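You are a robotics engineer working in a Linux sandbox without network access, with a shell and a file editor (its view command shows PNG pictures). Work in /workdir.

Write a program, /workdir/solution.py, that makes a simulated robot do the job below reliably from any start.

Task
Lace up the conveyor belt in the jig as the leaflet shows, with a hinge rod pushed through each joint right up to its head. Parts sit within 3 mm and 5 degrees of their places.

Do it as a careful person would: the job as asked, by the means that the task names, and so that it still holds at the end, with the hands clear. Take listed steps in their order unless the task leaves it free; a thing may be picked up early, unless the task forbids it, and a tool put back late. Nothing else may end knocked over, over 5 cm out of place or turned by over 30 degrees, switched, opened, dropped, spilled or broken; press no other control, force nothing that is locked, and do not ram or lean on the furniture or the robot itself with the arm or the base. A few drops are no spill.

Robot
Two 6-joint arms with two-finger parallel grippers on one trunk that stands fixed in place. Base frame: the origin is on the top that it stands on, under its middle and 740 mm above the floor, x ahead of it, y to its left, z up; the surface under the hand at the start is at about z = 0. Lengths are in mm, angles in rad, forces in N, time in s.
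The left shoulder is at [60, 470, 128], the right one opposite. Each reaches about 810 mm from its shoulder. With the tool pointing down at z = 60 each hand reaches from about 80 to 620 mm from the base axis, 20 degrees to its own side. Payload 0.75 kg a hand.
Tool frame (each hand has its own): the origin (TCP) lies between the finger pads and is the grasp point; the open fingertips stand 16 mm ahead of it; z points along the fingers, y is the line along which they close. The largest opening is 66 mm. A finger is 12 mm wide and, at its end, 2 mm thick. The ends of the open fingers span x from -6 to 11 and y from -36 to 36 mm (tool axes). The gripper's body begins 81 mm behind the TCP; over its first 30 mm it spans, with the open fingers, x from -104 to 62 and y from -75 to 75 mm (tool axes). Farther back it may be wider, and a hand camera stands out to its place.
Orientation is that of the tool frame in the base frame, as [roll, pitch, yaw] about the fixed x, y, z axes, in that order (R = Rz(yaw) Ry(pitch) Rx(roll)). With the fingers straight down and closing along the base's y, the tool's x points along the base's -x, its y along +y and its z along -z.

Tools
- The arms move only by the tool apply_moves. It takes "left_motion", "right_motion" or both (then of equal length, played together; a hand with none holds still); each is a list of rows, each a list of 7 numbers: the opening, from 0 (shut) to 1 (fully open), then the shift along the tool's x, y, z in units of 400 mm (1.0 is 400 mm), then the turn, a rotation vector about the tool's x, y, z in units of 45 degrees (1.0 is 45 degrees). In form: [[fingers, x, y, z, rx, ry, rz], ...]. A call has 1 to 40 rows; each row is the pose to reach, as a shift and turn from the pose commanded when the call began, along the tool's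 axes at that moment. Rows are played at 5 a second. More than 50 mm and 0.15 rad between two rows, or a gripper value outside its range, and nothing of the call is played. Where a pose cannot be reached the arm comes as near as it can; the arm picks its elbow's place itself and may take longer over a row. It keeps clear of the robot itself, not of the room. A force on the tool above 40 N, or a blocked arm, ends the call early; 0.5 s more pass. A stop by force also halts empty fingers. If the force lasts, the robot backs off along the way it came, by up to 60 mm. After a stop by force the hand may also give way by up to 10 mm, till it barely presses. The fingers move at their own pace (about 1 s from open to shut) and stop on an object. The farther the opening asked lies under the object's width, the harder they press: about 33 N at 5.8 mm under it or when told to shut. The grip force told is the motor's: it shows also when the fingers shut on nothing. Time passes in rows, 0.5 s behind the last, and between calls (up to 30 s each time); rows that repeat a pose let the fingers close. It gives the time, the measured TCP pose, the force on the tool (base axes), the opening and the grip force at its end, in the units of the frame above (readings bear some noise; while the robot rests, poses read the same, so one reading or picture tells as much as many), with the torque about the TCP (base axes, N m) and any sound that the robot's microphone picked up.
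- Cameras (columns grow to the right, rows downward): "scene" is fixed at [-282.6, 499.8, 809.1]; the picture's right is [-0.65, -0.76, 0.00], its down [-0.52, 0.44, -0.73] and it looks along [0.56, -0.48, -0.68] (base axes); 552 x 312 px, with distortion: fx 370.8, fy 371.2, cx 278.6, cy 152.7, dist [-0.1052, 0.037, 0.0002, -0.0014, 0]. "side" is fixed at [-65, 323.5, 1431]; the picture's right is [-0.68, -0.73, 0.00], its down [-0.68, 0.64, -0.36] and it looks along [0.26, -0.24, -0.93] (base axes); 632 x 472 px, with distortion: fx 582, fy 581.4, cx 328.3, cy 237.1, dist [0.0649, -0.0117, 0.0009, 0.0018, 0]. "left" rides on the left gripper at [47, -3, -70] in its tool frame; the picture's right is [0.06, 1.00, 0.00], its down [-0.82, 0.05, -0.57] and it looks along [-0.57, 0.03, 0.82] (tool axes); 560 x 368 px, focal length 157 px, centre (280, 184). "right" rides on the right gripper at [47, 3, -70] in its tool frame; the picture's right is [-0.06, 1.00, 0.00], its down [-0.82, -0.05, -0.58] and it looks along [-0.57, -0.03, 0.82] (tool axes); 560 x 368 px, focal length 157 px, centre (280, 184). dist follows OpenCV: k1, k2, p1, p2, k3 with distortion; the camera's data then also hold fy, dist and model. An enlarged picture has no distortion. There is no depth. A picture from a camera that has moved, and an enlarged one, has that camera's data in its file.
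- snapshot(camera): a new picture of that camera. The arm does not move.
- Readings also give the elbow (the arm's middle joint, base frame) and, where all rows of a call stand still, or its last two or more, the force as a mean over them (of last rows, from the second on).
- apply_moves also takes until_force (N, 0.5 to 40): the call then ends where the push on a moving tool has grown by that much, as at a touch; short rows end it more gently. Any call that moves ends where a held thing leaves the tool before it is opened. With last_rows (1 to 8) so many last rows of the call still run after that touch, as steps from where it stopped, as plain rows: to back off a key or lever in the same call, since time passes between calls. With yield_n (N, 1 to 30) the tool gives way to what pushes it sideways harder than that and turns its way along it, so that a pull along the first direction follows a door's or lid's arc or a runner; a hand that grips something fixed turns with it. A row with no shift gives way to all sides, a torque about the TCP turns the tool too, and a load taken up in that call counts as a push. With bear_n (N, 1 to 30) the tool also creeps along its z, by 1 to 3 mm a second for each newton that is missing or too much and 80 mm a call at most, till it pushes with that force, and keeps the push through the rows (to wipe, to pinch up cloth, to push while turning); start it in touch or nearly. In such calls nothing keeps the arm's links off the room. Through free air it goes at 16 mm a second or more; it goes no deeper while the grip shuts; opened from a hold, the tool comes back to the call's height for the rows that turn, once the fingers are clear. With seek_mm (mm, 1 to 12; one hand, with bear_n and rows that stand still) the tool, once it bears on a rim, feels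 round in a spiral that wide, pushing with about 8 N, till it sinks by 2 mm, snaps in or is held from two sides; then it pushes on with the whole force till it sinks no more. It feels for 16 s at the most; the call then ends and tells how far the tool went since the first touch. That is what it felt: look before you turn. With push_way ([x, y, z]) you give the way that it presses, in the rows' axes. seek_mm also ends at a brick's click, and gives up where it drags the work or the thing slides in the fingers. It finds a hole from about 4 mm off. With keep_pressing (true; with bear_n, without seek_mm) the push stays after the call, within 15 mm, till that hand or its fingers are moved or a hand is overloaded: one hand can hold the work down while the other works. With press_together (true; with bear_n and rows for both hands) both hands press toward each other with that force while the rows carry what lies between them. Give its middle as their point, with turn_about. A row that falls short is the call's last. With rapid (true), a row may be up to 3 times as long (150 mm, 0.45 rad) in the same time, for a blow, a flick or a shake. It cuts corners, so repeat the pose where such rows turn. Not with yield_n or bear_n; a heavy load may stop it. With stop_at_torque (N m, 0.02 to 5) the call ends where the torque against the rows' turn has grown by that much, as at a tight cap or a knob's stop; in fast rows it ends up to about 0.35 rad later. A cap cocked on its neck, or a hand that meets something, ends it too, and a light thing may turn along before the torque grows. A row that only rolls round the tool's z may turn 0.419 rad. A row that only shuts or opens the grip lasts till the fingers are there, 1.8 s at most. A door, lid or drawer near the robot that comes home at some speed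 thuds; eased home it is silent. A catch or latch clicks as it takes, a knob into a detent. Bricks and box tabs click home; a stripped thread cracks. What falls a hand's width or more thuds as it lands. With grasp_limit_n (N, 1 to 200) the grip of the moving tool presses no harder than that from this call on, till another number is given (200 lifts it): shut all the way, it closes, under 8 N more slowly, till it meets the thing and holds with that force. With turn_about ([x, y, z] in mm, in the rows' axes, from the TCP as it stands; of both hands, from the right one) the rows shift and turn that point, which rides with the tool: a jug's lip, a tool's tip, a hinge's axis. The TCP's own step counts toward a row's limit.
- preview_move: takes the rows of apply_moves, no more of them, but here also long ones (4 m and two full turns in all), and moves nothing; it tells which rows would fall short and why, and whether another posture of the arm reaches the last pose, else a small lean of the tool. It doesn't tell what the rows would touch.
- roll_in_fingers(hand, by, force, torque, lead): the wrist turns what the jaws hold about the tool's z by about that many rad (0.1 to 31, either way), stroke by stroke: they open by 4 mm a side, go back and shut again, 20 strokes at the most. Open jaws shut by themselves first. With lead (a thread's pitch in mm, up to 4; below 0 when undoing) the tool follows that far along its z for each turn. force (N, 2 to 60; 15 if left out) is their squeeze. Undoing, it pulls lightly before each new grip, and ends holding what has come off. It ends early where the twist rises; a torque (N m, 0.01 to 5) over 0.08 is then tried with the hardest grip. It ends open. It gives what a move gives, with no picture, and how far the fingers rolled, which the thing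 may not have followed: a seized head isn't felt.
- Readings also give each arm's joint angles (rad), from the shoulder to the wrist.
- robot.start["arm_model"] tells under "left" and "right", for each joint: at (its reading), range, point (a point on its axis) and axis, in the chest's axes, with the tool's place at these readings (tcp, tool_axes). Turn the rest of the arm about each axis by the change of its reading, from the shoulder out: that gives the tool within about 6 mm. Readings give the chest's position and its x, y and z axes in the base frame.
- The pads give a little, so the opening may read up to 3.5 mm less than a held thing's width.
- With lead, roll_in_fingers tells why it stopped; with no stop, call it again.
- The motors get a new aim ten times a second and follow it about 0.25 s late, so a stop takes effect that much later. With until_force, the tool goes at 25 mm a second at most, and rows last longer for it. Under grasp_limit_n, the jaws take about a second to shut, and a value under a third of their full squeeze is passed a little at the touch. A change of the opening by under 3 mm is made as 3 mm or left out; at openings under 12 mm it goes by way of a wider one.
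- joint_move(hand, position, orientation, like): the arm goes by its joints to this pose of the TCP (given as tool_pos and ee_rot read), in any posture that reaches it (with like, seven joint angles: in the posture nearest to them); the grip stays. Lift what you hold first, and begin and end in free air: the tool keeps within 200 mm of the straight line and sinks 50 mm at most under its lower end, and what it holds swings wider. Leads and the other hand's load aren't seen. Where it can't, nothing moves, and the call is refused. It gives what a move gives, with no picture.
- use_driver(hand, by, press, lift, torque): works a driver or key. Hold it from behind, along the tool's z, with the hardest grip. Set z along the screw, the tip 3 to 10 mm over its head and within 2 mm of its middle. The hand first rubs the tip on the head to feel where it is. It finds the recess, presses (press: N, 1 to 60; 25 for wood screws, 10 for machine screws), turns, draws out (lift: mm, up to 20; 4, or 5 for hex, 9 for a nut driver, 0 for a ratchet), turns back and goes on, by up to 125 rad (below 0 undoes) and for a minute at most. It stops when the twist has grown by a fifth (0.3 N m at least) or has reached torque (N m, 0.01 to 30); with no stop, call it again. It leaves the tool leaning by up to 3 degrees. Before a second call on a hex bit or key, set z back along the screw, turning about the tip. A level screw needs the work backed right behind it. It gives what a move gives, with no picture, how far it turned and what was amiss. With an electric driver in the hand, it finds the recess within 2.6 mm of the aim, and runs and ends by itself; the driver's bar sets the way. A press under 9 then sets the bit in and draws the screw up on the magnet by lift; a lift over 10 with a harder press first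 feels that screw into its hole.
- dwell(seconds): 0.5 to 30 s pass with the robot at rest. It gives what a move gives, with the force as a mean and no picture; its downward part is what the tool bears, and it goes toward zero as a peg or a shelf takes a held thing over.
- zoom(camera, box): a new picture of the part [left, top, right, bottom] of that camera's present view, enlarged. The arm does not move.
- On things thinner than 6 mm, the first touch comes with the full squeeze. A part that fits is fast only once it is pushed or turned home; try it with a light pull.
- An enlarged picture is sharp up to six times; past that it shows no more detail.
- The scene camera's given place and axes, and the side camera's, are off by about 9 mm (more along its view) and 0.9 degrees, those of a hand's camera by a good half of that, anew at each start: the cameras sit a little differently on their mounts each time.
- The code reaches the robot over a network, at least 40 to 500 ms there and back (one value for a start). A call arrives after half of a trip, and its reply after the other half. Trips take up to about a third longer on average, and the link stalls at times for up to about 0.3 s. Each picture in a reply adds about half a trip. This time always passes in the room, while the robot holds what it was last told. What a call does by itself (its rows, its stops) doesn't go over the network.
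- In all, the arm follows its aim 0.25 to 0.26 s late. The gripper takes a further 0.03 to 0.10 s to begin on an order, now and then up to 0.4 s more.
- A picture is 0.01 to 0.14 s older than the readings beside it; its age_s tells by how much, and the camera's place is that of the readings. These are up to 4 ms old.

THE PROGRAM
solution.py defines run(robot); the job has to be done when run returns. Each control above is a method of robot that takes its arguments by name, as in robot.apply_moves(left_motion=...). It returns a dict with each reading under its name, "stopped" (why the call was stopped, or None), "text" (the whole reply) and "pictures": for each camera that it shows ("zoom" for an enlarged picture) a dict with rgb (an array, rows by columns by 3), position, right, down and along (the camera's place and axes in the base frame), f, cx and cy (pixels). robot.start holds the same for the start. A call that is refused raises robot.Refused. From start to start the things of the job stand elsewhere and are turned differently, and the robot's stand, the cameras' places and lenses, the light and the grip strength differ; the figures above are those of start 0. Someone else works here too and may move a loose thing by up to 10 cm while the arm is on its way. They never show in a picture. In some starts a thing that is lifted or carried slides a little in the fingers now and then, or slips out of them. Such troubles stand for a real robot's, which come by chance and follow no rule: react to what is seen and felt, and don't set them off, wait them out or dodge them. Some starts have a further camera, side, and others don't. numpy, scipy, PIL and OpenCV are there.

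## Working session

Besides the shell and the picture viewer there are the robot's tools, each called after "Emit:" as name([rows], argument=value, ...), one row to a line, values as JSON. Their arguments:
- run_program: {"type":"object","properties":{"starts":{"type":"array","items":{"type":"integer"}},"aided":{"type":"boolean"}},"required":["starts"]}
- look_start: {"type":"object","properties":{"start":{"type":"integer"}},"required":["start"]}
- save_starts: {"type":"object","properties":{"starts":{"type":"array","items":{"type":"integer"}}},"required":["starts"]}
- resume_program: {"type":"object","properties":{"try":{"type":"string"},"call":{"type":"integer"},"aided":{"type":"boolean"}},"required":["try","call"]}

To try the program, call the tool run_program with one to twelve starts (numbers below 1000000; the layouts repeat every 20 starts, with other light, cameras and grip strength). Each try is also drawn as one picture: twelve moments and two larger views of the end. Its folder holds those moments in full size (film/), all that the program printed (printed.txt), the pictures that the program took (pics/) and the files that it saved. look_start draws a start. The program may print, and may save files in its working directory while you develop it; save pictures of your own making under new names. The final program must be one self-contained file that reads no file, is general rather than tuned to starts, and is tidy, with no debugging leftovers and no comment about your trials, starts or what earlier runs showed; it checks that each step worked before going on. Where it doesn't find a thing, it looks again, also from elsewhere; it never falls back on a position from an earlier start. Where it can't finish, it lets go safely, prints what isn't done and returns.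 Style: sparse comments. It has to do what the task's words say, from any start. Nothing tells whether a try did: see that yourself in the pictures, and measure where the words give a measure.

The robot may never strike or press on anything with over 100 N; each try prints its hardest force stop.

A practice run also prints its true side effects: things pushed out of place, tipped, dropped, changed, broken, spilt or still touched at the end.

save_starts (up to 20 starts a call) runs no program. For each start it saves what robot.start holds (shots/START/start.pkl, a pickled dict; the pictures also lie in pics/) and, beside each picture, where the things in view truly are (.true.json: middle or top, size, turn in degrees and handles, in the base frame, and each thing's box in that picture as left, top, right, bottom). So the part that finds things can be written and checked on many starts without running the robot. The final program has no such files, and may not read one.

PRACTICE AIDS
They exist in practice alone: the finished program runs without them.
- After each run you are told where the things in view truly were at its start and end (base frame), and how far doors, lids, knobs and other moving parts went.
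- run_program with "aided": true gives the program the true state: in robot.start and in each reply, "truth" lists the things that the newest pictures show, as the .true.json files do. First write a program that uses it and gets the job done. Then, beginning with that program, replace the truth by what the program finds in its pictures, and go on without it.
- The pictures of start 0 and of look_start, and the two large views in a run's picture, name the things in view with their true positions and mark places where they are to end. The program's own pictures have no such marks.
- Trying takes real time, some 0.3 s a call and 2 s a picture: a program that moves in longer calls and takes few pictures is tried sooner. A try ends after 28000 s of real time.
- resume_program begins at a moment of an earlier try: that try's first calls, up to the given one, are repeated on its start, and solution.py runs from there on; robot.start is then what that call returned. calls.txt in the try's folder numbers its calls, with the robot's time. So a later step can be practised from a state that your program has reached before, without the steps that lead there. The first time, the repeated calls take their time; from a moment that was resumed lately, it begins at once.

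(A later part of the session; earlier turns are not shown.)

Emit:
run_program(starts=[3,4,5,6,7,10])

```text
start 3: the program ran to its end; ended at 643 s after 366 calls; force stops 0; side effects: none; picture: runs/019_start3/film.png
truly, at the start (base frame, mm): flight module middle [350.0, 436.0, 26.0], turned -27.0 degrees; hinge rod middle [219.0, -227.0, 25.0], turned 11.0 degrees; flat belt module middle [176.0, -65.0, 8.0], turned 179.0 degrees; hinge rod middle [255.0, -219.0, 25.0], turned -169.0 degrees; flat belt module middle [319.0, 283.0, 8.0], turned -68.0 degrees; hinge rod middle [289.0, -213.0, 25.0], turned -169.0 degrees; flight module middle [508.0, 324.0, 26.0], turned -173.0 degrees; hinge rod middle [324.0, -206.0, 25.0], turned -169.0 degrees; flat belt module middle [41.0, 224.0, 8.0], turned -173.0 degrees; hinge rod middle [358.0, -199.0, 25.0], turned -169.0 degrees; rod rack middle [289.0, -213.0, 13.0], turned -79.0 degrees; probe chart middle [534.0, -805.0, 133.0], turned -90.0 degrees; family tray lid middle [255.0, 845.0, 14.0], turned 0.0 degrees
truly, at the end (base frame, mm): flight module middle [318.0, 55.0, 54.0], turned 90.0 degrees; hinge rod middle [223.0, 51.0, 35.0], turned 0.0 degrees; flat belt module middle [166.0, 56.0, 36.0], turned 90.0 degrees; hinge rod middle [260.0, 52.0, 35.0], turned -180.0 degrees; flat belt module middle [241.0, 55.0, 36.0], turned -90.0 degrees; hinge rod middle [299.0, 52.0, 35.0], turned -180.0 degrees; flight module middle [204.0, 56.0, 54.0], turned -90.0 degrees; hinge rod middle [336.0, 51.0, 36.0], turned 180.0 degrees; flat belt module middle [280.0, 56.0, 36.0], turned 90.0 degrees; hinge rod middle [185.0, 53.0, 35.0], turned 180.0 degrees; rod rack middle [286.0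, -215.0, 13.0], turned -79.0 degrees
The belt is laced.

start 4: the program ran to its end; ended at 837 s after 451 calls; force stops 0; side effects: none; picture: runs/019_start4/film.png
truly, at the start (base frame, mm): flight module middle [294.0, 396.0, 26.0], turned 5.0 degrees; hinge rod middle [326.0, -268.0, 25.0], turned -9.0 degrees; flat belt module middle [91.0, 56.0, 8.0], turned -87.0 degrees; hinge rod middle [362.0, -273.0, 25.0], turned 171.0 degrees; flat belt module middle [424.0, -126.0, 8.0], turned -8.0 degrees; hinge rod middle [397.0, -278.0, 25.0], turned 171.0 degrees; flight module middle [556.0, 315.0, 26.0], turned 177.0 degrees; hinge rod middle [432.0, -283.0, 25.0], turned 171.0 degrees; flat belt module middle [285.0, 256.0, 8.0], turned 167.0 degrees; hinge rod middle [466.0, -288.0, 25.0], turned 171.0 degrees; rod rack middle [396.0, -279.0, 13.0], turned -99.0 degrees; leaflet middle [636.0, -58.0, 133.0], turned -93.0 degrees
truly, at the end (base frame, mm): flight module middle [418.0, 6.0, 54.0], turned -90.0 degrees; hinge rod middle [325.0, -267.0, 25.0], turned -9.0 degrees; flat belt module middle [289.0, 232.0, 8.0], turned -97.0 degrees; hinge rod middle [361.0, -273.0, 25.0], turned 171.0 degrees; flat belt module middle [342.0, 6.0, 36.0], turned -90.0 degrees; hinge rod middle [395.0, -278.0, 25.0], turned 171.0 degrees; flight module middle [305.0, 6.0, 54.0], turned -90.0 degrees; hinge rod middle [436.0, 2.0, 36.0], turned -180.0 degrees; flat belt module middle [380.0, 6.0, 36.0], turned -90.0 degrees; hinge rod middle [398.0, 3.0, 35.0], turned 180.0 degrees; rod rack middle [395.0, -278.0, 13.0], turned -99.0 degrees
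solution.py:711: UserWarning: Gimbal lock detected. Setting third angle to zero since it is not possible to uniquely determine all angles.
  found = self.adopt(view, *self.fallen_module(view, options[0][1]), fallen=True)
Setback: the part is no longer where it was
Setback: the end of the belt cannot be made out
Setback: the end of the belt cannot be made out
Setback: the end of the belt cannot be made out
Setback: the end of the belt cannot be made out
Setback: the end of the belt cannot be made out
Setback: the end of the belt cannot be made out
Setback: the end of the belt cannot be made out
Setback: the end of the belt cannot be made out
Setback: the end of the belt cannot be made out
Setback: the end of the belt cannot be made out
Setback: the end of the belt cannot be made out
Setback: the end of the belt cannot be made out
Setback: the end of the belt cannot be made out
Setback: the end of the belt cannot be made out
Setback: the end of the belt cannot be made out
Setback: the end of the belt cannot be made out
Setback: the end of the belt cannot be made out
Not done: module 5, rod 3, rod 4, rod 5

start 5: the program ran to its end; ended at 613 s after 340 calls; force stops 0; side effects: none; picture: runs/019_start5/film.png
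truly, at the start (base frame, mm): flight module middle [379.0, 362.0, 26.0], turned 3.0 degrees; hinge rod middle [288.0, -431.0, 25.0], turned 20.0 degrees; flat belt module middle [208.0, 236.0, 8.0], turned -81.0 degrees; hinge rod middle [322.0, -418.0, 25.0], turned -160.0 degrees; flat belt module middle [127.0, 51.0, 8.0], turned 83.0 degrees; hinge rod middle [355.0, -406.0, 25.0], turned -160.0 degrees; flight module middle [444.0, 225.0, 26.0], turned -88.0 degrees; hinge rod middle [388.0, -394.0, 25.0], turned -160.0 degrees; flat belt module middle [343.0, 165.0, 8.0], turned -73.0 degrees; hinge rod middle [421.0, -382.0, 25.0], turned -160.0 degrees; rod rack middle [355.0, -407.0, 13.0], turned -70.0 degrees; family tray lid middle [305.0, 795.0, 14.0], turned 0.0 degrees; probe chart middle [584.0, -855.0, 133.0], turned -90.0 degrees
truly, at the end (base frame, mm): flight module middle [367.0, 5.0, 54.0], turned 90.0 degrees; hinge rod middle [311.0, 2.0, 35.0], turned 0.0 degrees; flat belt module middle [330.0, 5.0, 36.0], turned -90.0 degrees; hinge rod middle [273.0, 3.0, 35.0], turned 180.0 degrees; flat belt module middle [215.0, 6.0, 36.0], turned 90.0 degrees; hinge rod middle [235.0, 3.0, 35.0], turned 180.0 degrees; flight module middle [254.0, 6.0, 54.0], turned -90.0 degrees; hinge rod middle [386.0, 2.0, 36.0], turned 180.0 degrees; flat belt module middle [292.0, 6.0, 36.0], turned -90.0 degrees; hinge rod middle [349.0, 1.0, 35.0], turned -180.0 degrees; rod rack middle [352.0, -407.0, 13.0], turned -70.0 degrees
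The belt is laced.

start 6: the program ran to its end; ended at 803 s after 400 calls; force stops 0; side effects: none; picture: runs/019_start6/film.png
truly, at the start (base frame, mm): flight module middle [432.0, 466.0, 26.0], turned 121.0 degrees; hinge rod middle [281.0, -268.0, 25.0], turned 20.0 degrees; flat belt module middle [240.0, 263.0, 8.0], turned -89.0 degrees; hinge rod middle [315.0, -255.0, 25.0], turned -160.0 degrees; flat belt module middle [93.0, 167.0, 8.0], turned -95.0 degrees; hinge rod middle [348.0, -243.0, 25.0], turned -160.0 degrees; flight module middle [351.0, 224.0, 26.0], turned 107.0 degrees; hinge rod middle [381.0, -231.0, 25.0], turned -160.0 degrees; flat belt module middle [360.0, -76.0, 8.0], turned 173.0 degrees; hinge rod middle [414.0, -219.0, 25.0], turned -160.0 degrees; rod rack middle [347.0, -244.0, 13.0], turned -70.0 degrees; probe chart middle [634.0, -805.0, 133.0], turned -90.0 degrees
truly, at the end (base frame, mm): flight module middle [417.0, 56.0, 54.0], turned 90.0 degrees; hinge rod middle [284.0, 53.0, 35.0], turned 0.0 degrees; flat belt module middle [341.0, 56.0, 36.0], turned -90.0 degrees; hinge rod middle [323.0, 53.0, 35.0], turned 180.0 degrees; flat belt module middle [379.0, 56.0, 36.0], turned -90.0 degrees; hinge rod middle [360.0, 53.0, 35.0], turned 180.0 degrees; flight module middle [304.0, 56.0, 54.0], turned 89.0 degrees; hinge rod middle [398.0, 53.0, 35.0], turned 179.0 degrees; flat belt module middle [265.0, 56.0, 36.0], turned 89.0 degrees; hinge rod middle [436.0, 52.0, 36.0], turned 180.0 degrees; rod rack middle [346.0, -244.0, 13.0], turned -70.0 degrees
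Setback: the end of the belt cannot be made out
Setback: the end of the belt cannot be made out
Setback: the end of the belt cannot be made out
The belt is laced.

start 7: the program ran to its end; ended at 566 s after 345 calls; force stops 0; side effects: none; picture: runs/019_start7/film.png
truly, at the start (base frame, mm): flight module middle [241.0, 410.0, 26.0], turned 130.0 degrees; hinge rod middle [197.0, -331.0, 25.0], turned -14.0 degrees; flat belt module middle [125.0, 100.0, 8.0], turned 29.0 degrees; hinge rod middle [232.0, -340.0, 25.0], turned 166.0 degrees; flat belt module middle [303.0, 224.0, 8.0], turned -73.0 degrees; hinge rod middle [266.0, -348.0, 25.0], turned 166.0 degrees; flight module middle [550.0, 275.0, 26.0], turned -115.0 degrees; hinge rod middle [300.0, -357.0, 25.0], turned 166.0 degrees; flat belt module middle [398.0, 175.0, 8.0], turned 90.0 degrees; hinge rod middle [334.0, -365.0, 25.0], turned 166.0 degrees; rod rack middle [265.0, -349.0, 13.0], turned -104.0 degrees
truly, at the end (base frame, mm): flight module middle [418.0, 6.0, 54.0], turned -90.0 degrees; hinge rod middle [285.0, 3.0, 35.0], turned 0.0 degrees; flat belt module middle [342.0, 5.0, 36.0], turned 90.0 degrees; hinge rod middle [323.0, 1.0, 35.0], turned 180.0 degrees; flat belt module middle [380.0, 6.0, 36.0], turned -90.0 degrees; hinge rod middle [361.0, 1.0, 35.0], turned -180.0 degrees; flight module middle [304.0, 6.0, 54.0], turned -90.0 degrees; hinge rod middle [398.0, 3.0, 35.0], turned -180.0 degrees; flat belt module middle [266.0, 6.0, 36.0], turned 90.0 degrees; hinge rod middle [436.0, 2.0, 36.0], turned -180.0 degrees; rod rack middle [263.0, -349.0, 13.0], turned -103.0 degrees
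The belt is laced.

start 10: the program ran to its end; ended at 582 s after 349 calls; force stops 0; side effects: none; picture: runs/019_start10/film.png
truly, at the start (base frame, mm): flight module middle [347.0, 328.0, 26.0], turned 20.0 degrees; hinge rod middle [247.0, -470.0, 25.0], turned 18.0 degrees; flat belt module middle [38.0, 119.0, 8.0], turned -158.0 degrees; hinge rod middle [282.0, -459.0, 25.0], turned -162.0 degrees; flat belt module middle [181.0, 142.0, 8.0], turned -92.0 degrees; hinge rod middle [315.0, -448.0, 25.0], turned -162.0 degrees; flight module middle [341.0, 180.0, 26.0], turned -89.0 degrees; hinge rod middle [348.0, -438.0, 25.0], turned -162.0 degrees; flat belt module middle [260.0, 157.0, 8.0], turned -91.0 degrees; hinge rod middle [382.0, -427.0, 25.0], turned -162.0 degrees; rod rack middle [315.0, -449.0, 13.0], turned -72.0 degrees; leaflet middle [489.0, -75.0, 133.0], turned -90.0 degrees
truly, at the end (base frame, mm): flight module middle [268.0, -44.0, 54.0], turned 90.0 degrees; hinge rod middle [286.0, -48.0, 36.0], turned 0.0 degrees; flat belt module middle [230.0, -44.0, 36.0], turned -90.0 degrees; hinge rod middle [248.0, -47.0, 35.0], turned 180.0 degrees; flat belt module middle [192.0, -45.0, 36.0], turned -90.0 degrees; hinge rod middle [211.0, -48.0, 35.0], turned 180.0 degrees; flight module middle [155.0, -44.0, 54.0], turned -90.0 degrees; hinge rod middle [174.0, -48.0, 35.0], turned 180.0 degrees; flat belt module middle [117.0, -44.0, 36.0], turned -90.0 degrees; hinge rod middle [136.0, -47.0, 35.0], turned 180.0 degrees; rod rack middle [312.0, -449.0, 13.0], turned -73.0 degrees; leaflet middle [489.0, -75.0, 133.0], turned -90.0 degrees; family tray lid middle [205.0, 745.0, 14.0], turned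 0.0 degrees
The belt is laced.
```

```bash
cd /workdir && ls && cat sm.sh && ./sm.sh 019 | head -120
```

```text
build.py
dev
e1.py
e2.py
e3.py
e4.py
e5.py
e6.py
e7.py
exp.py
lib0.py
mont.py
pics
runs
shots
sm.sh
solution.py
src
src_bak1
src_bak2
start0
#!/bin/bash
# summary of runs: sm.sh 019
for d in /workdir/runs/$1_start*; do echo "== $(basename $d): $(tail -1 $d/printed.txt | cut -c1-100)"; grep -E "^(SETBACK|STOP|found|aside|Trace|[A-Za-z]*Error)" $d/log.txt | cut -c1-150 | uniq -c | head -${2:-16}
echo "slides: $(grep -E '^(seen|slide [-0-9])' $d/log.txt | awk '/^seen/{printf " "; next} {printf "|"}')  pushes: $(grep -c '^joint' $d/log.txt) gaps: $(grep '^gap' $d/log.txt | awk '{printf "%s ", substr($2,1,4)}')"; done
== 019_start10: The belt is laced.
slides:  | | || || |  pushes: 15 gaps: 33.0 0.32 33.0 -0.1 32.0 0.16 32.9 0.17 33.1 0.17 
== 019_start3: The belt is laced.
slides:  | | | | |  pushes: 13 gaps: 37.3 2.20 0.61 34.3 0.00 38.7 0.02 37.8 0.57 36.7 1.18 0.77 
== 019_start4: Not done: module 5, rod 3, rod 4, rod 5
      1 found flat[181.  81.   1.  -0.   2.  -7.]
      1 SETBACK advance (5,) the part is no longer where it was
      3 SETBACK advance (5,) the end of the belt cannot be made out
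      1 aside 0.0 [290. 240.   0.   0.   0.  -7.]
      3 SETBACK advance (7,) the end of the belt cannot be made out
      1 aside 0.0 [288. 238.   0.   0.   0.  -7.]
      3 SETBACK advance (7,) the end of the belt cannot be made out
      1 aside 0.0 [289. 238.   0.   0.   0.  -7.]
      3 SETBACK advance (7,) the end of the belt cannot be made out
      1 aside 0.0 [287. 238.   0.   0.   0.  -6.]
      3 SETBACK advance (7,) the end of the belt cannot be made out
      1 aside 0.0 [286. 239.   0.   0.   0. 174.]
      2 SETBACK advance (7,) the end of the belt cannot be made out
      1 aside 0.0 [285. 237.   0.   0.   0.  -6.]
slides:  | | | |  pushes: 7 gaps: 34.5 0.12 33.7 0.12 
== 019_start5: The belt is laced.
slides:  | | | | |  pushes: 13 gaps: 32.4 0.22 34.8 0.22 34.6 -0.8 None 0.03 33.7 0.36 
== 019_start6: The belt is laced.
      3 SETBACK advance (7,) the end of the belt cannot be made out
      1 aside 0.0 [130.  80.   0.   0.   0. 173.]
slides:  | || || |||| ||||  pushes: 19 gaps: 31.5 0.66 30.9 -0.0 31.1 0.14 32.0 0.32 32.6 0.32 
== 019_start7: The belt is laced.
slides:  | | | | |  pushes: 13 gaps: 34.5 0.30 34.5 0.09 32.4 -0.3 34.9 -0.1 36.0 0.26 
```

```bash
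cd /workdir && cat src/e_job.py
```

```text
# ---------------------------------------------------------------- the job

VIEWPOINTS = {"right": [(320, -400, 260, 90), (320, -210, 240, 90), (250, -330, 230, 130), (400, -300, 230, 50),
                        (330, -120, 200, 90), (200, -250, 240, 90), (400, -450, 220, 90)],
              "left": [(300, 400, 260, -90), (300, 220, 260, -90), (330, 20, 170, -180), (420, 300, 230, 0),
                       (230, 250, 230, -170), (440, 250, 220, -90), (170, 170, 240, -90), (330, 480, 230, -40)]}
KNUCKLE_COSTS = {9.5: 0, -28.5: 4, 47.5: 5}
LEAN_COSTS = {15: 0, 8: 2, 24: 3, 0: 4, 33: 8}
ROD_GRIP = fingers_at(ROD_GRIP_AT, 0, -4, 0, 0.17)
HOPELESS = 150.0


def knuckle_grip(y, lean, heading=np.pi):
    """Tool pose in a module's frame, astride the near knuckle at y and leaning outward by so many degrees."""
    lean = np.radians(lean)
    return shift(-22, y, 8) @ turn(1, -lean) @ fingers_at(0, 0, -4 - 3 * np.sin(lean) ** 2, heading)


def strain(*margins):
    """A cost that grows steeply as margins run out."""
    return np.sum(20 * np.exp(np.minimum(-np.array(margins) / 4, 20)) + 0.15 * np.maximum(25 - np.array(margins), 0))


class Job:
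    def __init__(self, robot):
        self.robot, self.world = robot, Map()
        self.arms = {side: Arm(robot, self.world, side) for side in SIDES}
        self.belt, self.done, self.tried = {}, set(), []

    # ------------------------------------------------------------ getting about

    def travel(self, arm, goal):
        """Goes to a pose low over whatever lies between, turning where there is room."""
        world, here, body, terrain = self.world, arm.tool(), arm.body(), self.world.terrain()
        routes, options = [[goal]], []
        for x, y in ((270, 230), (330, 330), (220, 130)):
            hub = [shift(x - T[0, 3], y * SIDES[arm.side] - T[1, 3]) @ T for T in (here, goal)]
            routes += [[hub[0], goal], [hub[1], goal], [*hub, goal]]
        for route in routes:
            path = arm.path(route, 22)
            floor = 38 if arm.held else 65
            heights = np.array([T[2, 3] + world.rise(apply(T, body), terrain, floor) for T in path])
            apart = np.maximum(abs(np.subtract.outer(*[np.arange(len(path))] * 2)) - 1, 0)
            path = [shift(z=z - T[2, 3]) @ T for z, T in zip((heights - 10 * apart).max(1), path)]
            gaps = [min(world.gap(apply(T, body), []), arm.slack(T) + 8) for T in path]
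            options.append((min(gaps) - min(12, gaps[0], gaps[-1]) + 0.01 * np.mean(np.minimum(gaps, 30)), path))
            if options[-1][0] > -1:
                break
        say('route', np.round([o[0] for o in options], 1))  #D
        arm.move(*max(options, key=lambda o: o[0])[1], goal, pace=25)

    def park(self, arm):
        s = SIDES[arm.side]
        if arm.tool()[1, 3] * s < 370 or arm.tool()[2, 3] < 200:
            self.travel(arm, fingers_at(300, 400 * s, 260, -s * np.pi / 2, -0.17))

    def use(self, side):
        for arm in self.arms.values():
            if arm.side != side:
                self.park(arm)
        return self.arms[side]

    # ------------------------------------------------------------ looking

    def look(self, arm, find=(), around=None, scale=1.0, hold=True):
        view, world = arm.picture(around, scale), self.world
        if arm.held:
            if hold:
                arm.check_hold(view)
            arm.mask_held(view)
        for thing in sorted(world.things, key=lambda t: norm(world.relative(view, t)[:3, 3])):
            world.track(view, thing)
        if "blue" in find:
            world.discover_modules(view)
        if "white" in find:
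            world.discover_rods(view)
        shown(self, view)  #D
        return view

    def loose(self, *kinds):
        return [t for t in self.world.things if t.kind in kinds and t.slot is None]

    def member(self, k):
        return self.belt[k] if k else self.world.jig

    def slot(self, k):
        return self.world.pose(self.member(k - 1)) @ shift(-PITCH)

    def bore(self, k):
        return self.world.pose(self.member(k - 1)) @ BORE

    def search(self, side, enough, at_least=0):
        """Looks from one place after another until enough has been found."""
        for n, (x, y, z, heading) in enumerate(VIEWPOINTS[side]):
            if n >= at_least and enough() or self.arms[side].held:
                break
            arm = self.use(side)
            arm.opening = OPEN
            self.travel(arm, fingers_at(x, y, z, np.radians(heading), -0.2))
            self.look(arm, find=("blue", "white") if side == "right" else ("blue",))
        return enough()

    def survey(self):
        for arm in self.arms.values():
            arm.synchronise()
            arm.calibrate()
        self.search("right", lambda: len(self.loose("rod")) >= 5, 2)
        self.search("left", lambda: self.world.jig and len(self.loose("flat")) >= 3 and len(self.loose("flight")) >= 2, 3)
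        say('map', *[f'{t.kind}{desc(self.world.pose(t))[[0, 1, 5]].round()}{t.fin:.0f}' for t in self.world.things])  #D
        if not self.world.jig:
            raise Setback("the jig was not found")

    def look_for(self, arm, colour, place):
        """Looks round a place for a part that fell or vanished there."""
        known, heading = list(self.world.things), heading_of(arm.tool())
        self.world.falls.append(place)
        arm.move(shift(z=max(1, 120 - arm.tool()[2, 3])) @ arm.tool(), pace=15)
        arm.opening = OPEN
        for x, y, z, spin in ((0, 0, 130, 0), (0, 0, 170, 0.9), (0, 0, 170, -0.9), (-70, 70, 170, 0), (-70, -70, 170, 0),
                              (80, 0, 170, 0), (0, 0, 220, 1.6), (0, 0, 220, -1.6)):
            goal = flat(*place[:2], 0, heading + spin) @ fingers_at(20 + x, y, z, 0)
            if min(arm.slack(goal), self.world.gap(apply(goal, arm.body()), [])) > 0:
                self.travel(arm, goal)
                self.look(arm, find=(colour,))
                if any(thing not in known for thing in self.world.things):
                    say('found', *[f'{t.kind}{desc(self.world.pose(t)).round()}' for t in self.world.things if t not in known])  #D
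                    return

    def confirm(self, arm, thing):
        world, kind, known = self.world, thing.kind, list(self.world.things)
        view = self.look(arm, find=("blue",) * (kind != "rod"))
        if thing.seen is not view:
            world.things = [t for t in world.things if t is not thing and (t.seen is view or not t.kind == kind == "rod")]
            if all(t in known for t in world.things):
                self.look_for(arm, thing.colour, world.middle(thing))
            raise Setback("the part is no longer where it was")
        if thing.kind != kind:
            raise Setback("the module is of the other kind")

    def reach_for(self, arm, thing, grip):
        """Comes down on a thing in steps, with a look after each."""
        def above(z):
            return shift(z=z) @ self.world.pose(thing) @ grip

        for side in (45, -45, 0) if thing.fallen else (0,):
            if not side or arm.slack(above(62) @ shift(y=side)) > 0:
                self.travel(arm, above(62) @ shift(y=side))
                self.confirm(arm, thing)
        arm.move(above(22), pace=10)
        self.confirm(arm, thing)
        for _ in range(2):
            arm.move(above(8), pace=5)
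            arm.move(above(0), pace=4, learn=0.3)
            self.confirm(arm, thing)
            say('pick err', (inv(above(0)) @ arm.tool())[:3, 3], desc(self.world.pose(thing)))  #D
            if norm(arm.tool()[:3, 3] - above(0)[:3, 3]) < 3:
                return
        raise Setback("the hand did not come down on the part")

    # ------------------------------------------------------------ modules

    def strain_in_jig(self, arm, k, grip):
        poses, terrain = [self.slot(k) @ shift(x, 0, z) @ grip for x, z in ((3, 0), (-31, 3))], self.world.terrain()
        return strain(min(map(arm.slack, poses)), min(self.world.gap(apply(T, PALM), terrain) for T in poses))

    def grips(self, module, arms, costs):
        """Ways to take a module, each with its cost; costs gives that of the grip itself, for an arm."""
        terrain = self.world.terrain(module)
        for (arm, *style), cost in costs.items():
            for flip in (np.eye(4), HALF_TURN):
                T = self.world.pose(module) @ flip @ knuckle_grip(*style)
                if arm in arms and T[2, 2] < -0.4 and arm.slack(T) > -6 and (style[1] or module.kind == "flat"):
                    margins = (min(arm.slack(T), arm.slack(shift(z=60) @ T) + 8), apply(T, PALM)[:, 2].min() - 6,
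                               self.world.gap(apply(T, hand_points(36)), terrain))
                    again = sum(a == b for old in self.tried for a, b in zip(old, (arm, *style)))
                    yield cost + strain(*margins) + 3 * again, module, arm, flip, style

    def choose_grip(self, modules, k, kind):
        """A grip that serves in the jig as well; failing that, one with which the module can be laid out better."""
        arms, options = [arm for arm in self.arms.values() if not arm.held], []
        direct = {(arm, y, lean): a + b + 4 * (arm.side == "right") + self.strain_in_jig(arm, k, knuckle_grip(y, lean))
                  for arm, (y, a), (lean, b) in product(arms, KNUCKLE_COSTS.items(), LEAN_COSTS.items())}
        for module in modules:
            if module.kind == kind and self.world.pose(module)[2, 2] > 0.75:
                options += self.grips(module, arms, direct)
        if min((o[0] for o in options), default=np.inf) > 50:
            aside = {(arm, y, lean, heading): 50 + a + 0.4 * abs(lean - 15) + 10 * (arm.side == "right")
                     for arm, (y, a), lean, heading in product(arms, KNUCKLE_COSTS.items(), range(0, 181, 10), (np.pi, 0))}
            for module in modules:
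                options += self.grips(module, arms, aside)
        best = min(options, key=lambda o: o[0], default=[np.inf])
        if best[0] > HOPELESS + 50:
            raise Setback("no module can be taken safely")
        say('grip', best[2].side, desc(self.world.pose(best[1]) @ best[3]).round(), best[4], f'cost {best[0]:.0f}')  #D
        return best[1:]

    def pick_module(self, k, kind):
        world = self.world
        if not any(self.search(side, lambda: self.loose(kind)) for side in ("left", "right")):
            raise Setback(f"no {kind} module was found")
        in_the_way = [module for module in self.loose("flat", "flight") if world.on_jig(module)]
        module, arm, flip, style = self.choose_grip(in_the_way or self.loose(kind), k, kind)
        self.tried.append((arm, *style))
        self.use(arm.side).opening = 36
        self.reach_for(arm, module, flip @ knuckle_grip(*style))
        arm.grasp(module, world.pose(module) @ flip, 14, 20)
        arm.move(shift(z=15) @ arm.tool(), pace=8)
        self.look(arm)
        return arm

    def place_module(self, arm, k):
        """Sets the held module on the plate and slides it along the fence into mesh."""
        world, module, last = self.world, arm.held, self.member(k - 1)

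        def at(x, y, z):
            return self.slot(k) @ shift(x, y, z) @ inv(arm.hold)

        def offset():
            return twist(inv(self.slot(k)) @ arm.tool() @ arm.hold) * [1, 1, 1, 57.3, 57.3, 57.3]

        self.travel(arm, at(-28, -4, 29))
        self.look(arm)
        say('hover', offset())  #D
        arm.move(at(-31, -3, 6), pace=8)
        self.look(arm)
        arm.move(at(-25, -0.5, 3), pace=3)
        if self.look(arm) is not last.seen:
            raise Setback("the end of the belt cannot be made out")
        say('seen', offset())  #D
        for y in (2.2, 1, 3.5, 0, 2.2, -1.2):
            arm.move(at(-20, y, 1), at(-8, y, 0), pace=2.5, learn=0)
            say('slide', y, offset())  #D
            if offset()[0] > -13:
                arm.move(at(2.5, min(y, 1.5), 0), pace=2.5, learn=0)
                say('slide home', offset())  #D
                if offset()[0] > -4:
                    break
            arm.move(at(-26, 0, 2), pace=4, learn=0)
        else:
            raise Setback("the knuckles did not mesh")
        arm.release(32)
        module.slot, module.fallen, self.belt[k] = k, False, module
        world.things.append(module)
        self.expect_in_place(k)
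        arm.move(shift(-1, 0, 20) @ arm.tool(), pace=8, learn=0.3)

    def expect_in_place(self, k):
        self.world.put(self.belt[k], self.slot(k), spread((3, 1.5, 0.2), (0.003, 0.003, 0.03)), beside=self.member(k - 1))

    def gape(self, k):
        """How far joint k stands open at its wider end; infinite if it is out of mesh."""
        x, y, _, _, _, yaw = twist(inv(self.slot(k)) @ self.world.pose(self.belt[k]))
        say('joint', k, np.round([x, y, np.degrees(yaw)], 1))  #D
        return HALF_LENGTH * abs(yaw) - x if x > -13 and abs(y) < 4.5 and abs(yaw) < 0.13 else np.inf

    def close_up(self, arm):
        """Checks the joints that have no rod yet, and pushes them shut from behind if they gape."""
        last, misses = len(self.belt), 0
        joints_left = [k for k in sorted(self.belt) if not self.member(k - 1).pinned]
        grip = min((knuckle_grip(y, lean) for y, lean in product(KNUCKLE_COSTS, (15, 8, 0))),
                   key=lambda grip: self.strain_in_jig(arm, last, grip) + 0.1 * abs(grip[1, 3]))

        def behind(gap, z=0.0):
            return self.slot(last) @ shift(-11 - gap, 0, 2 + z) @ grip

        for _ in range(5):
            arm.opening = 32
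            self.travel(arm, behind(15 * misses - 8, 70 + 25 * misses))
            if self.look(arm) is not self.belt[last].seen:
                self.world.loosen(self.belt[last], spread((5, 3, 0), (0, 0, 0.05)))
                misses += 1
                if misses < 3:
                    continue
            gapes = {k: np.inf if k == last and misses == 3 else self.gape(k) for k in joints_left}
            gap = max(gapes.values())
            if gap < 1.8:
                return
            if gap == np.inf:
                for k in range(max(gapes, key=gapes.get), last + 1):
                    self.belt.pop(k).slot = None
                    self.done.discard(("module", k))
                raise Setback("a module does not lie in its place")
            arm.opening = 0
            arm.move(behind(gap + 7, 25), behind(gap + 7), pace=8)
            arm.move(behind(-4), behind(4), pace=3, learn=0)
            for k in joints_left:
                self.expect_in_place(k)
        raise Setback("the joints do not close")

    def set_aside(self, arm):
        """Lays the held module on a free spot of the table, as nearly upright as the hand allows."""
        world, module, terrain, options = self.world, arm.held, self.world.terrain(), []
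        roll = next((r for r in np.arange(0, 2.1, 0.1) if apply(resting(module.kind, r) @ inv(arm.hold), PALM)[:, 2].min() > 12), 0)
        rest, origin = resting(module.kind, roll), arm.origin[:2, 3]
        for spot in [origin] + [np.array(p) for p in product(range(130, 480, 40), range(0, 450, 40))]:
            if world.gap(np.r_[spot, 8][None], terrain) > 30:
                for yaw in heading_of(arm.origin) + np.radians(np.arange(0, 360, 30)):
                    T = flat(*spot, 0, yaw) @ rest @ inv(arm.hold)
                    if arm.slack(T) > 0:
                        margins = (arm.slack(T), world.gap(apply(T, hand_points(36)), terrain),
                                   world.gap(apply(flat(*spot, 0, yaw), SLAB), terrain) - 8 - 20 * roll)
                        awkward = 0.03 * (norm(spot - origin) + 1.5 * norm(spot - [300, 230])) + 4 * abs(np.sin(yaw))
                        options.append((strain(*margins) + awkward, T))
        if not options:
            raise Setback("there is no free spot for the module")
        goal = min(options, key=lambda o: o[0])[1]
        say('aside', np.degrees(roll), desc(goal @ arm.hold).round())  #D
        self.lay_down(arm, goal)
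        if roll > 0.15:
            world.things.remove(module)
            self.look_for(arm, "blue", world.middle(module))

    def lay_down(self, arm, goal):
        thing = arm.held
        self.travel(arm, shift(z=40) @ goal)
        self.look(arm, hold=False)
        arm.move(shift(z=10) @ goal, pace=8)
        arm.move(shift(z=0.5) @ goal, pace=4, learn=0)
        self.world.put(thing, goal @ arm.hold, spread((5, 5, 0.3), (0.003, 0.003, 0.05)))
        self.world.things.append(thing)
        arm.release(34)
        back = arm.tool() @ shift(z=-15)
        arm.move(back, shift(z=35) @ back, pace=8)

    def add_module(self, k):
        kind = "flight" if k in FLIGHT_SLOTS else "flat"
        arm = next((arm for arm in self.arms.values() if arm.held and arm.held.kind != "rod"), None)
        if k not in self.belt:
            arm = self.use((arm or self.pick_module(k, kind)).side)
            grip = inv(arm.hold)
            if (arm.held.kind != kind or grip[0, 0] < 0.75 or self.strain_in_jig(arm, k, grip) > HOPELESS / 2
                    or any(map(self.world.on_jig, self.loose("flat", "flight")))):
                self.set_aside(arm)
                raise Setback("the module had to be laid aside first")
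            self.place_module(arm, k)
        self.close_up(arm or self.use("left"))

    # ------------------------------------------------------------ rods

    def pick_rod(self, arm, k):
        world, options = self.world, []
        if not self.search("right", lambda: self.loose("rod")):
            raise Setback("no rod was found")
        for rod, roll in product(self.loose("rod"), np.arange(-4, 5) * 0.18):
            T = world.pose(rod) @ turn(0, roll) @ ROD_GRIP
            margins = arm.slack(T) - 3, world.gap(apply(T, hand_points(30)), world.terrain(rod))
            detour = abs(apply(inv(self.bore(k)), world.middle(rod))[1])
            options.append((strain(*margins) + (20 + 200 * (T[2, 3] < 27)) * abs(roll) + 0.02 * detour - 60 * rod.fallen, rod, roll))
        cost, rod, roll = min(options, key=lambda o: o[0])
        say('rod', desc(world.pose(rod)).round(), roll, f'cost {cost:.0f}')  #D
        arm.opening = 30
        self.reach_for(arm, rod, turn(0, roll) @ ROD_GRIP)
        arm.grasp(rod, world.pose(rod) @ turn(0, roll), 2, 7)
        arm.move(shift(z=20) @ arm.tool(), pace=8)

    def thread_rod(self, arm, k):
        world, module = self.world, self.member(k - 1)

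        def at(x, y, z):
            return self.bore(k) @ shift(x - ROD_LENGTH, y, z) @ inv(arm.hold)

        def offset():
            return twist(inv(self.bore(k)) @ arm.tool() @ arm.hold @ shift(ROD_LENGTH)) * [1, 1, 1, 57.3, 57.3, 57.3]

        def aim(hold=True):
            return self.look(arm, around=apply(arm.hold, [55, 0, 0]), scale=2.5, hold=hold)

        self.travel(arm, at(160, 0, 66))
        self.look(arm, hold=False)
        if self.gape(k) > 3:
            self.done.discard(("module", len(self.belt)))
            raise Setback("the joint is not closed")
        arm.move(at(-10, 0, 66), at(-10, 0, 22), pace=20)
        aim()
        say('tip', offset())  #D
        arm.move(at(-42, 0, 12), at(-30, 0, 5), pace=6)
        view = aim(hold=False)
        if not world.sight_bore(view, module):
            raise Setback("the bore cannot be made out")
        shown(self, view); say('bore', offset())  #D
        for x, z in ((-22, 2), (-15, 0.5), (-9, 0)):
            arm.move(at(x, 0, z), pace=3)
        view = aim()
        world.sight_bore(view, module)
        shown(self, view); say('aimed', offset())  #D
        try:
            arm.move(at(-3, 0, 0), pace=3)
            for x in (8, 24, 43, 62, 81, 100, 117):
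                for y, z in ((0, 0), (0, 1.5), (1.5, 0), (-1.5, 0), (0, -1.5)):
                    arm.move(at(x, y, z), pace=3 if x < 10 else 5, learn=0)
                    say('in', x, y, z, offset(), REPLIES[-1][2]['right_ft_force'])  #D
                    if offset()[0] > x - 5:
                        break
                    arm.move(at(offset()[0] - 6, 0, 0), pace=4, learn=0)
                else:
                    raise Setback("the rod did not go in")
        except Setback:
            if not arm.dropped():
                arm.move(at(-25, 0, 0), pace=6, learn=0)
            raise
        arm.release(26)
        module.pinned = True
        arm.move(shift(z=25) @ arm.tool(), pace=8, learn=0.3)

    def seat_rod(self, arm, k):
        """Pushes the rod home with shut fingers, harder each time, until its head is seen to touch the belt."""
        module = self.member(k - 1)

        def behind(gap, z=0.0):
            return self.bore(k) @ fingers_at(-HEAD - 5 - gap, 0, z - 2, 0, 0.17)

        for press, allowed in ((5, -9), (10, 1.0), (15, 1.5), (None, 2.0)):
            for member in self.belt.values():
                self.world.loosen(member, spread((0.7, 0.7, 0.05), (0, 0, 0.005)))
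            arm.opening = 0
            arm.move(shift(z=35) @ arm.tool(), self.bore(k) @ fingers_at(25, 0, 62, 0, 0.05), pace=20)
            view = self.look(arm, around=apply(inv(arm.tool()) @ self.bore(k), [0, 0, 0]), scale=2.2)
            gap = self.world.protrusion(view, module)
            shown(self, view); say('gap', gap, module.seen is view)  #D
            if gap is not None and gap < allowed:
                return
            if press is None:
                raise Setback("the rod is not in up to its head")
            gap = 36 if gap is None else gap
            arm.move(behind(gap + 22, 62), behind(gap + 22, 3), pace=12)
            for back in (gap + 13, gap + 5, 3, -press):
                e = arm.move(behind(back), pace=4, learn=0.7 * (back > gap + 3))
                say('push', round(back), e, REPLIES[-1][2]['right_ft_force'])  #D
            arm.move(behind(10), pace=5, learn=0)

    def add_rod(self, k):
        arm = self.use("right")
        if not self.member(k - 1).pinned:
            if not arm.held:
                self.pick_rod(arm, k)
            self.thread_rod(arm, k)
        self.seat_rod(arm, k)

    # ------------------------------------------------------------ the whole

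    def advance(self, count):
        """Does the leaflet's first steps, as far as they are not done or have come undone."""
        for what, k in LEAFLET[:count]:
            if (what, k) not in self.done:
                (self.add_module if what == "module" else self.add_rod)(k)
                self.done.add((what, k))
                self.tried.clear()

    def recover(self, patience=2):
        """Gets the hands clear after a setback. A part is laid down once its grip has failed too often."""
        for arm in self.arms.values():
            thing, dropped = arm.held, arm.dropped()
            if dropped:
                place, arm.held, self.tried = apply(arm.tool() @ arm.hold, thing.middle), None, self.tried[:-1]
            if arm.tool()[2, 3] < 110:
                arm.move(shift(z=40) @ arm.tool(), pace=10)
            arm.synchronise()
            arm.failures += 1
            if dropped:
                self.look_for(arm, thing.colour, place)
            elif thing and arm.failures > patience and thing.kind == "rod":
                self.lay_down(self.use(arm.side), arm.origin @ inv(arm.hold))
                if self.belt and not self.member(len(self.belt) - 1).pinned:
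                    self.done.discard(("module", len(self.belt)))
            elif thing and arm.failures > patience:
                self.set_aside(self.use(arm.side))

    def attempt(self, action, *args):
        for tries in range(14):
            try:
                if tries:
                    self.recover()
                action(*args)
                return True
            except (Setback, self.robot.Refused) as trouble:
                print(f"Setback: {trouble}")
                say('SETBACK', action.__name__, args, trouble)  #D
        return False

    def leave(self):
        self.recover(patience=0)
        for arm in self.arms.values():
            arm.opening = OPEN
            self.park(arm)


def run(robot):
    job = Job(robot)
    if job.attempt(job.survey):
        all(job.attempt(job.advance, count) for count in range(1, len(LEAFLET) + 1))
    job.attempt(job.leave)
    missing = [f"{what} {k}" for what, k in LEAFLET if (what, k) not in job.done]
    print("Not done: " + ", ".join(missing) if missing else "The belt is laced.")
```

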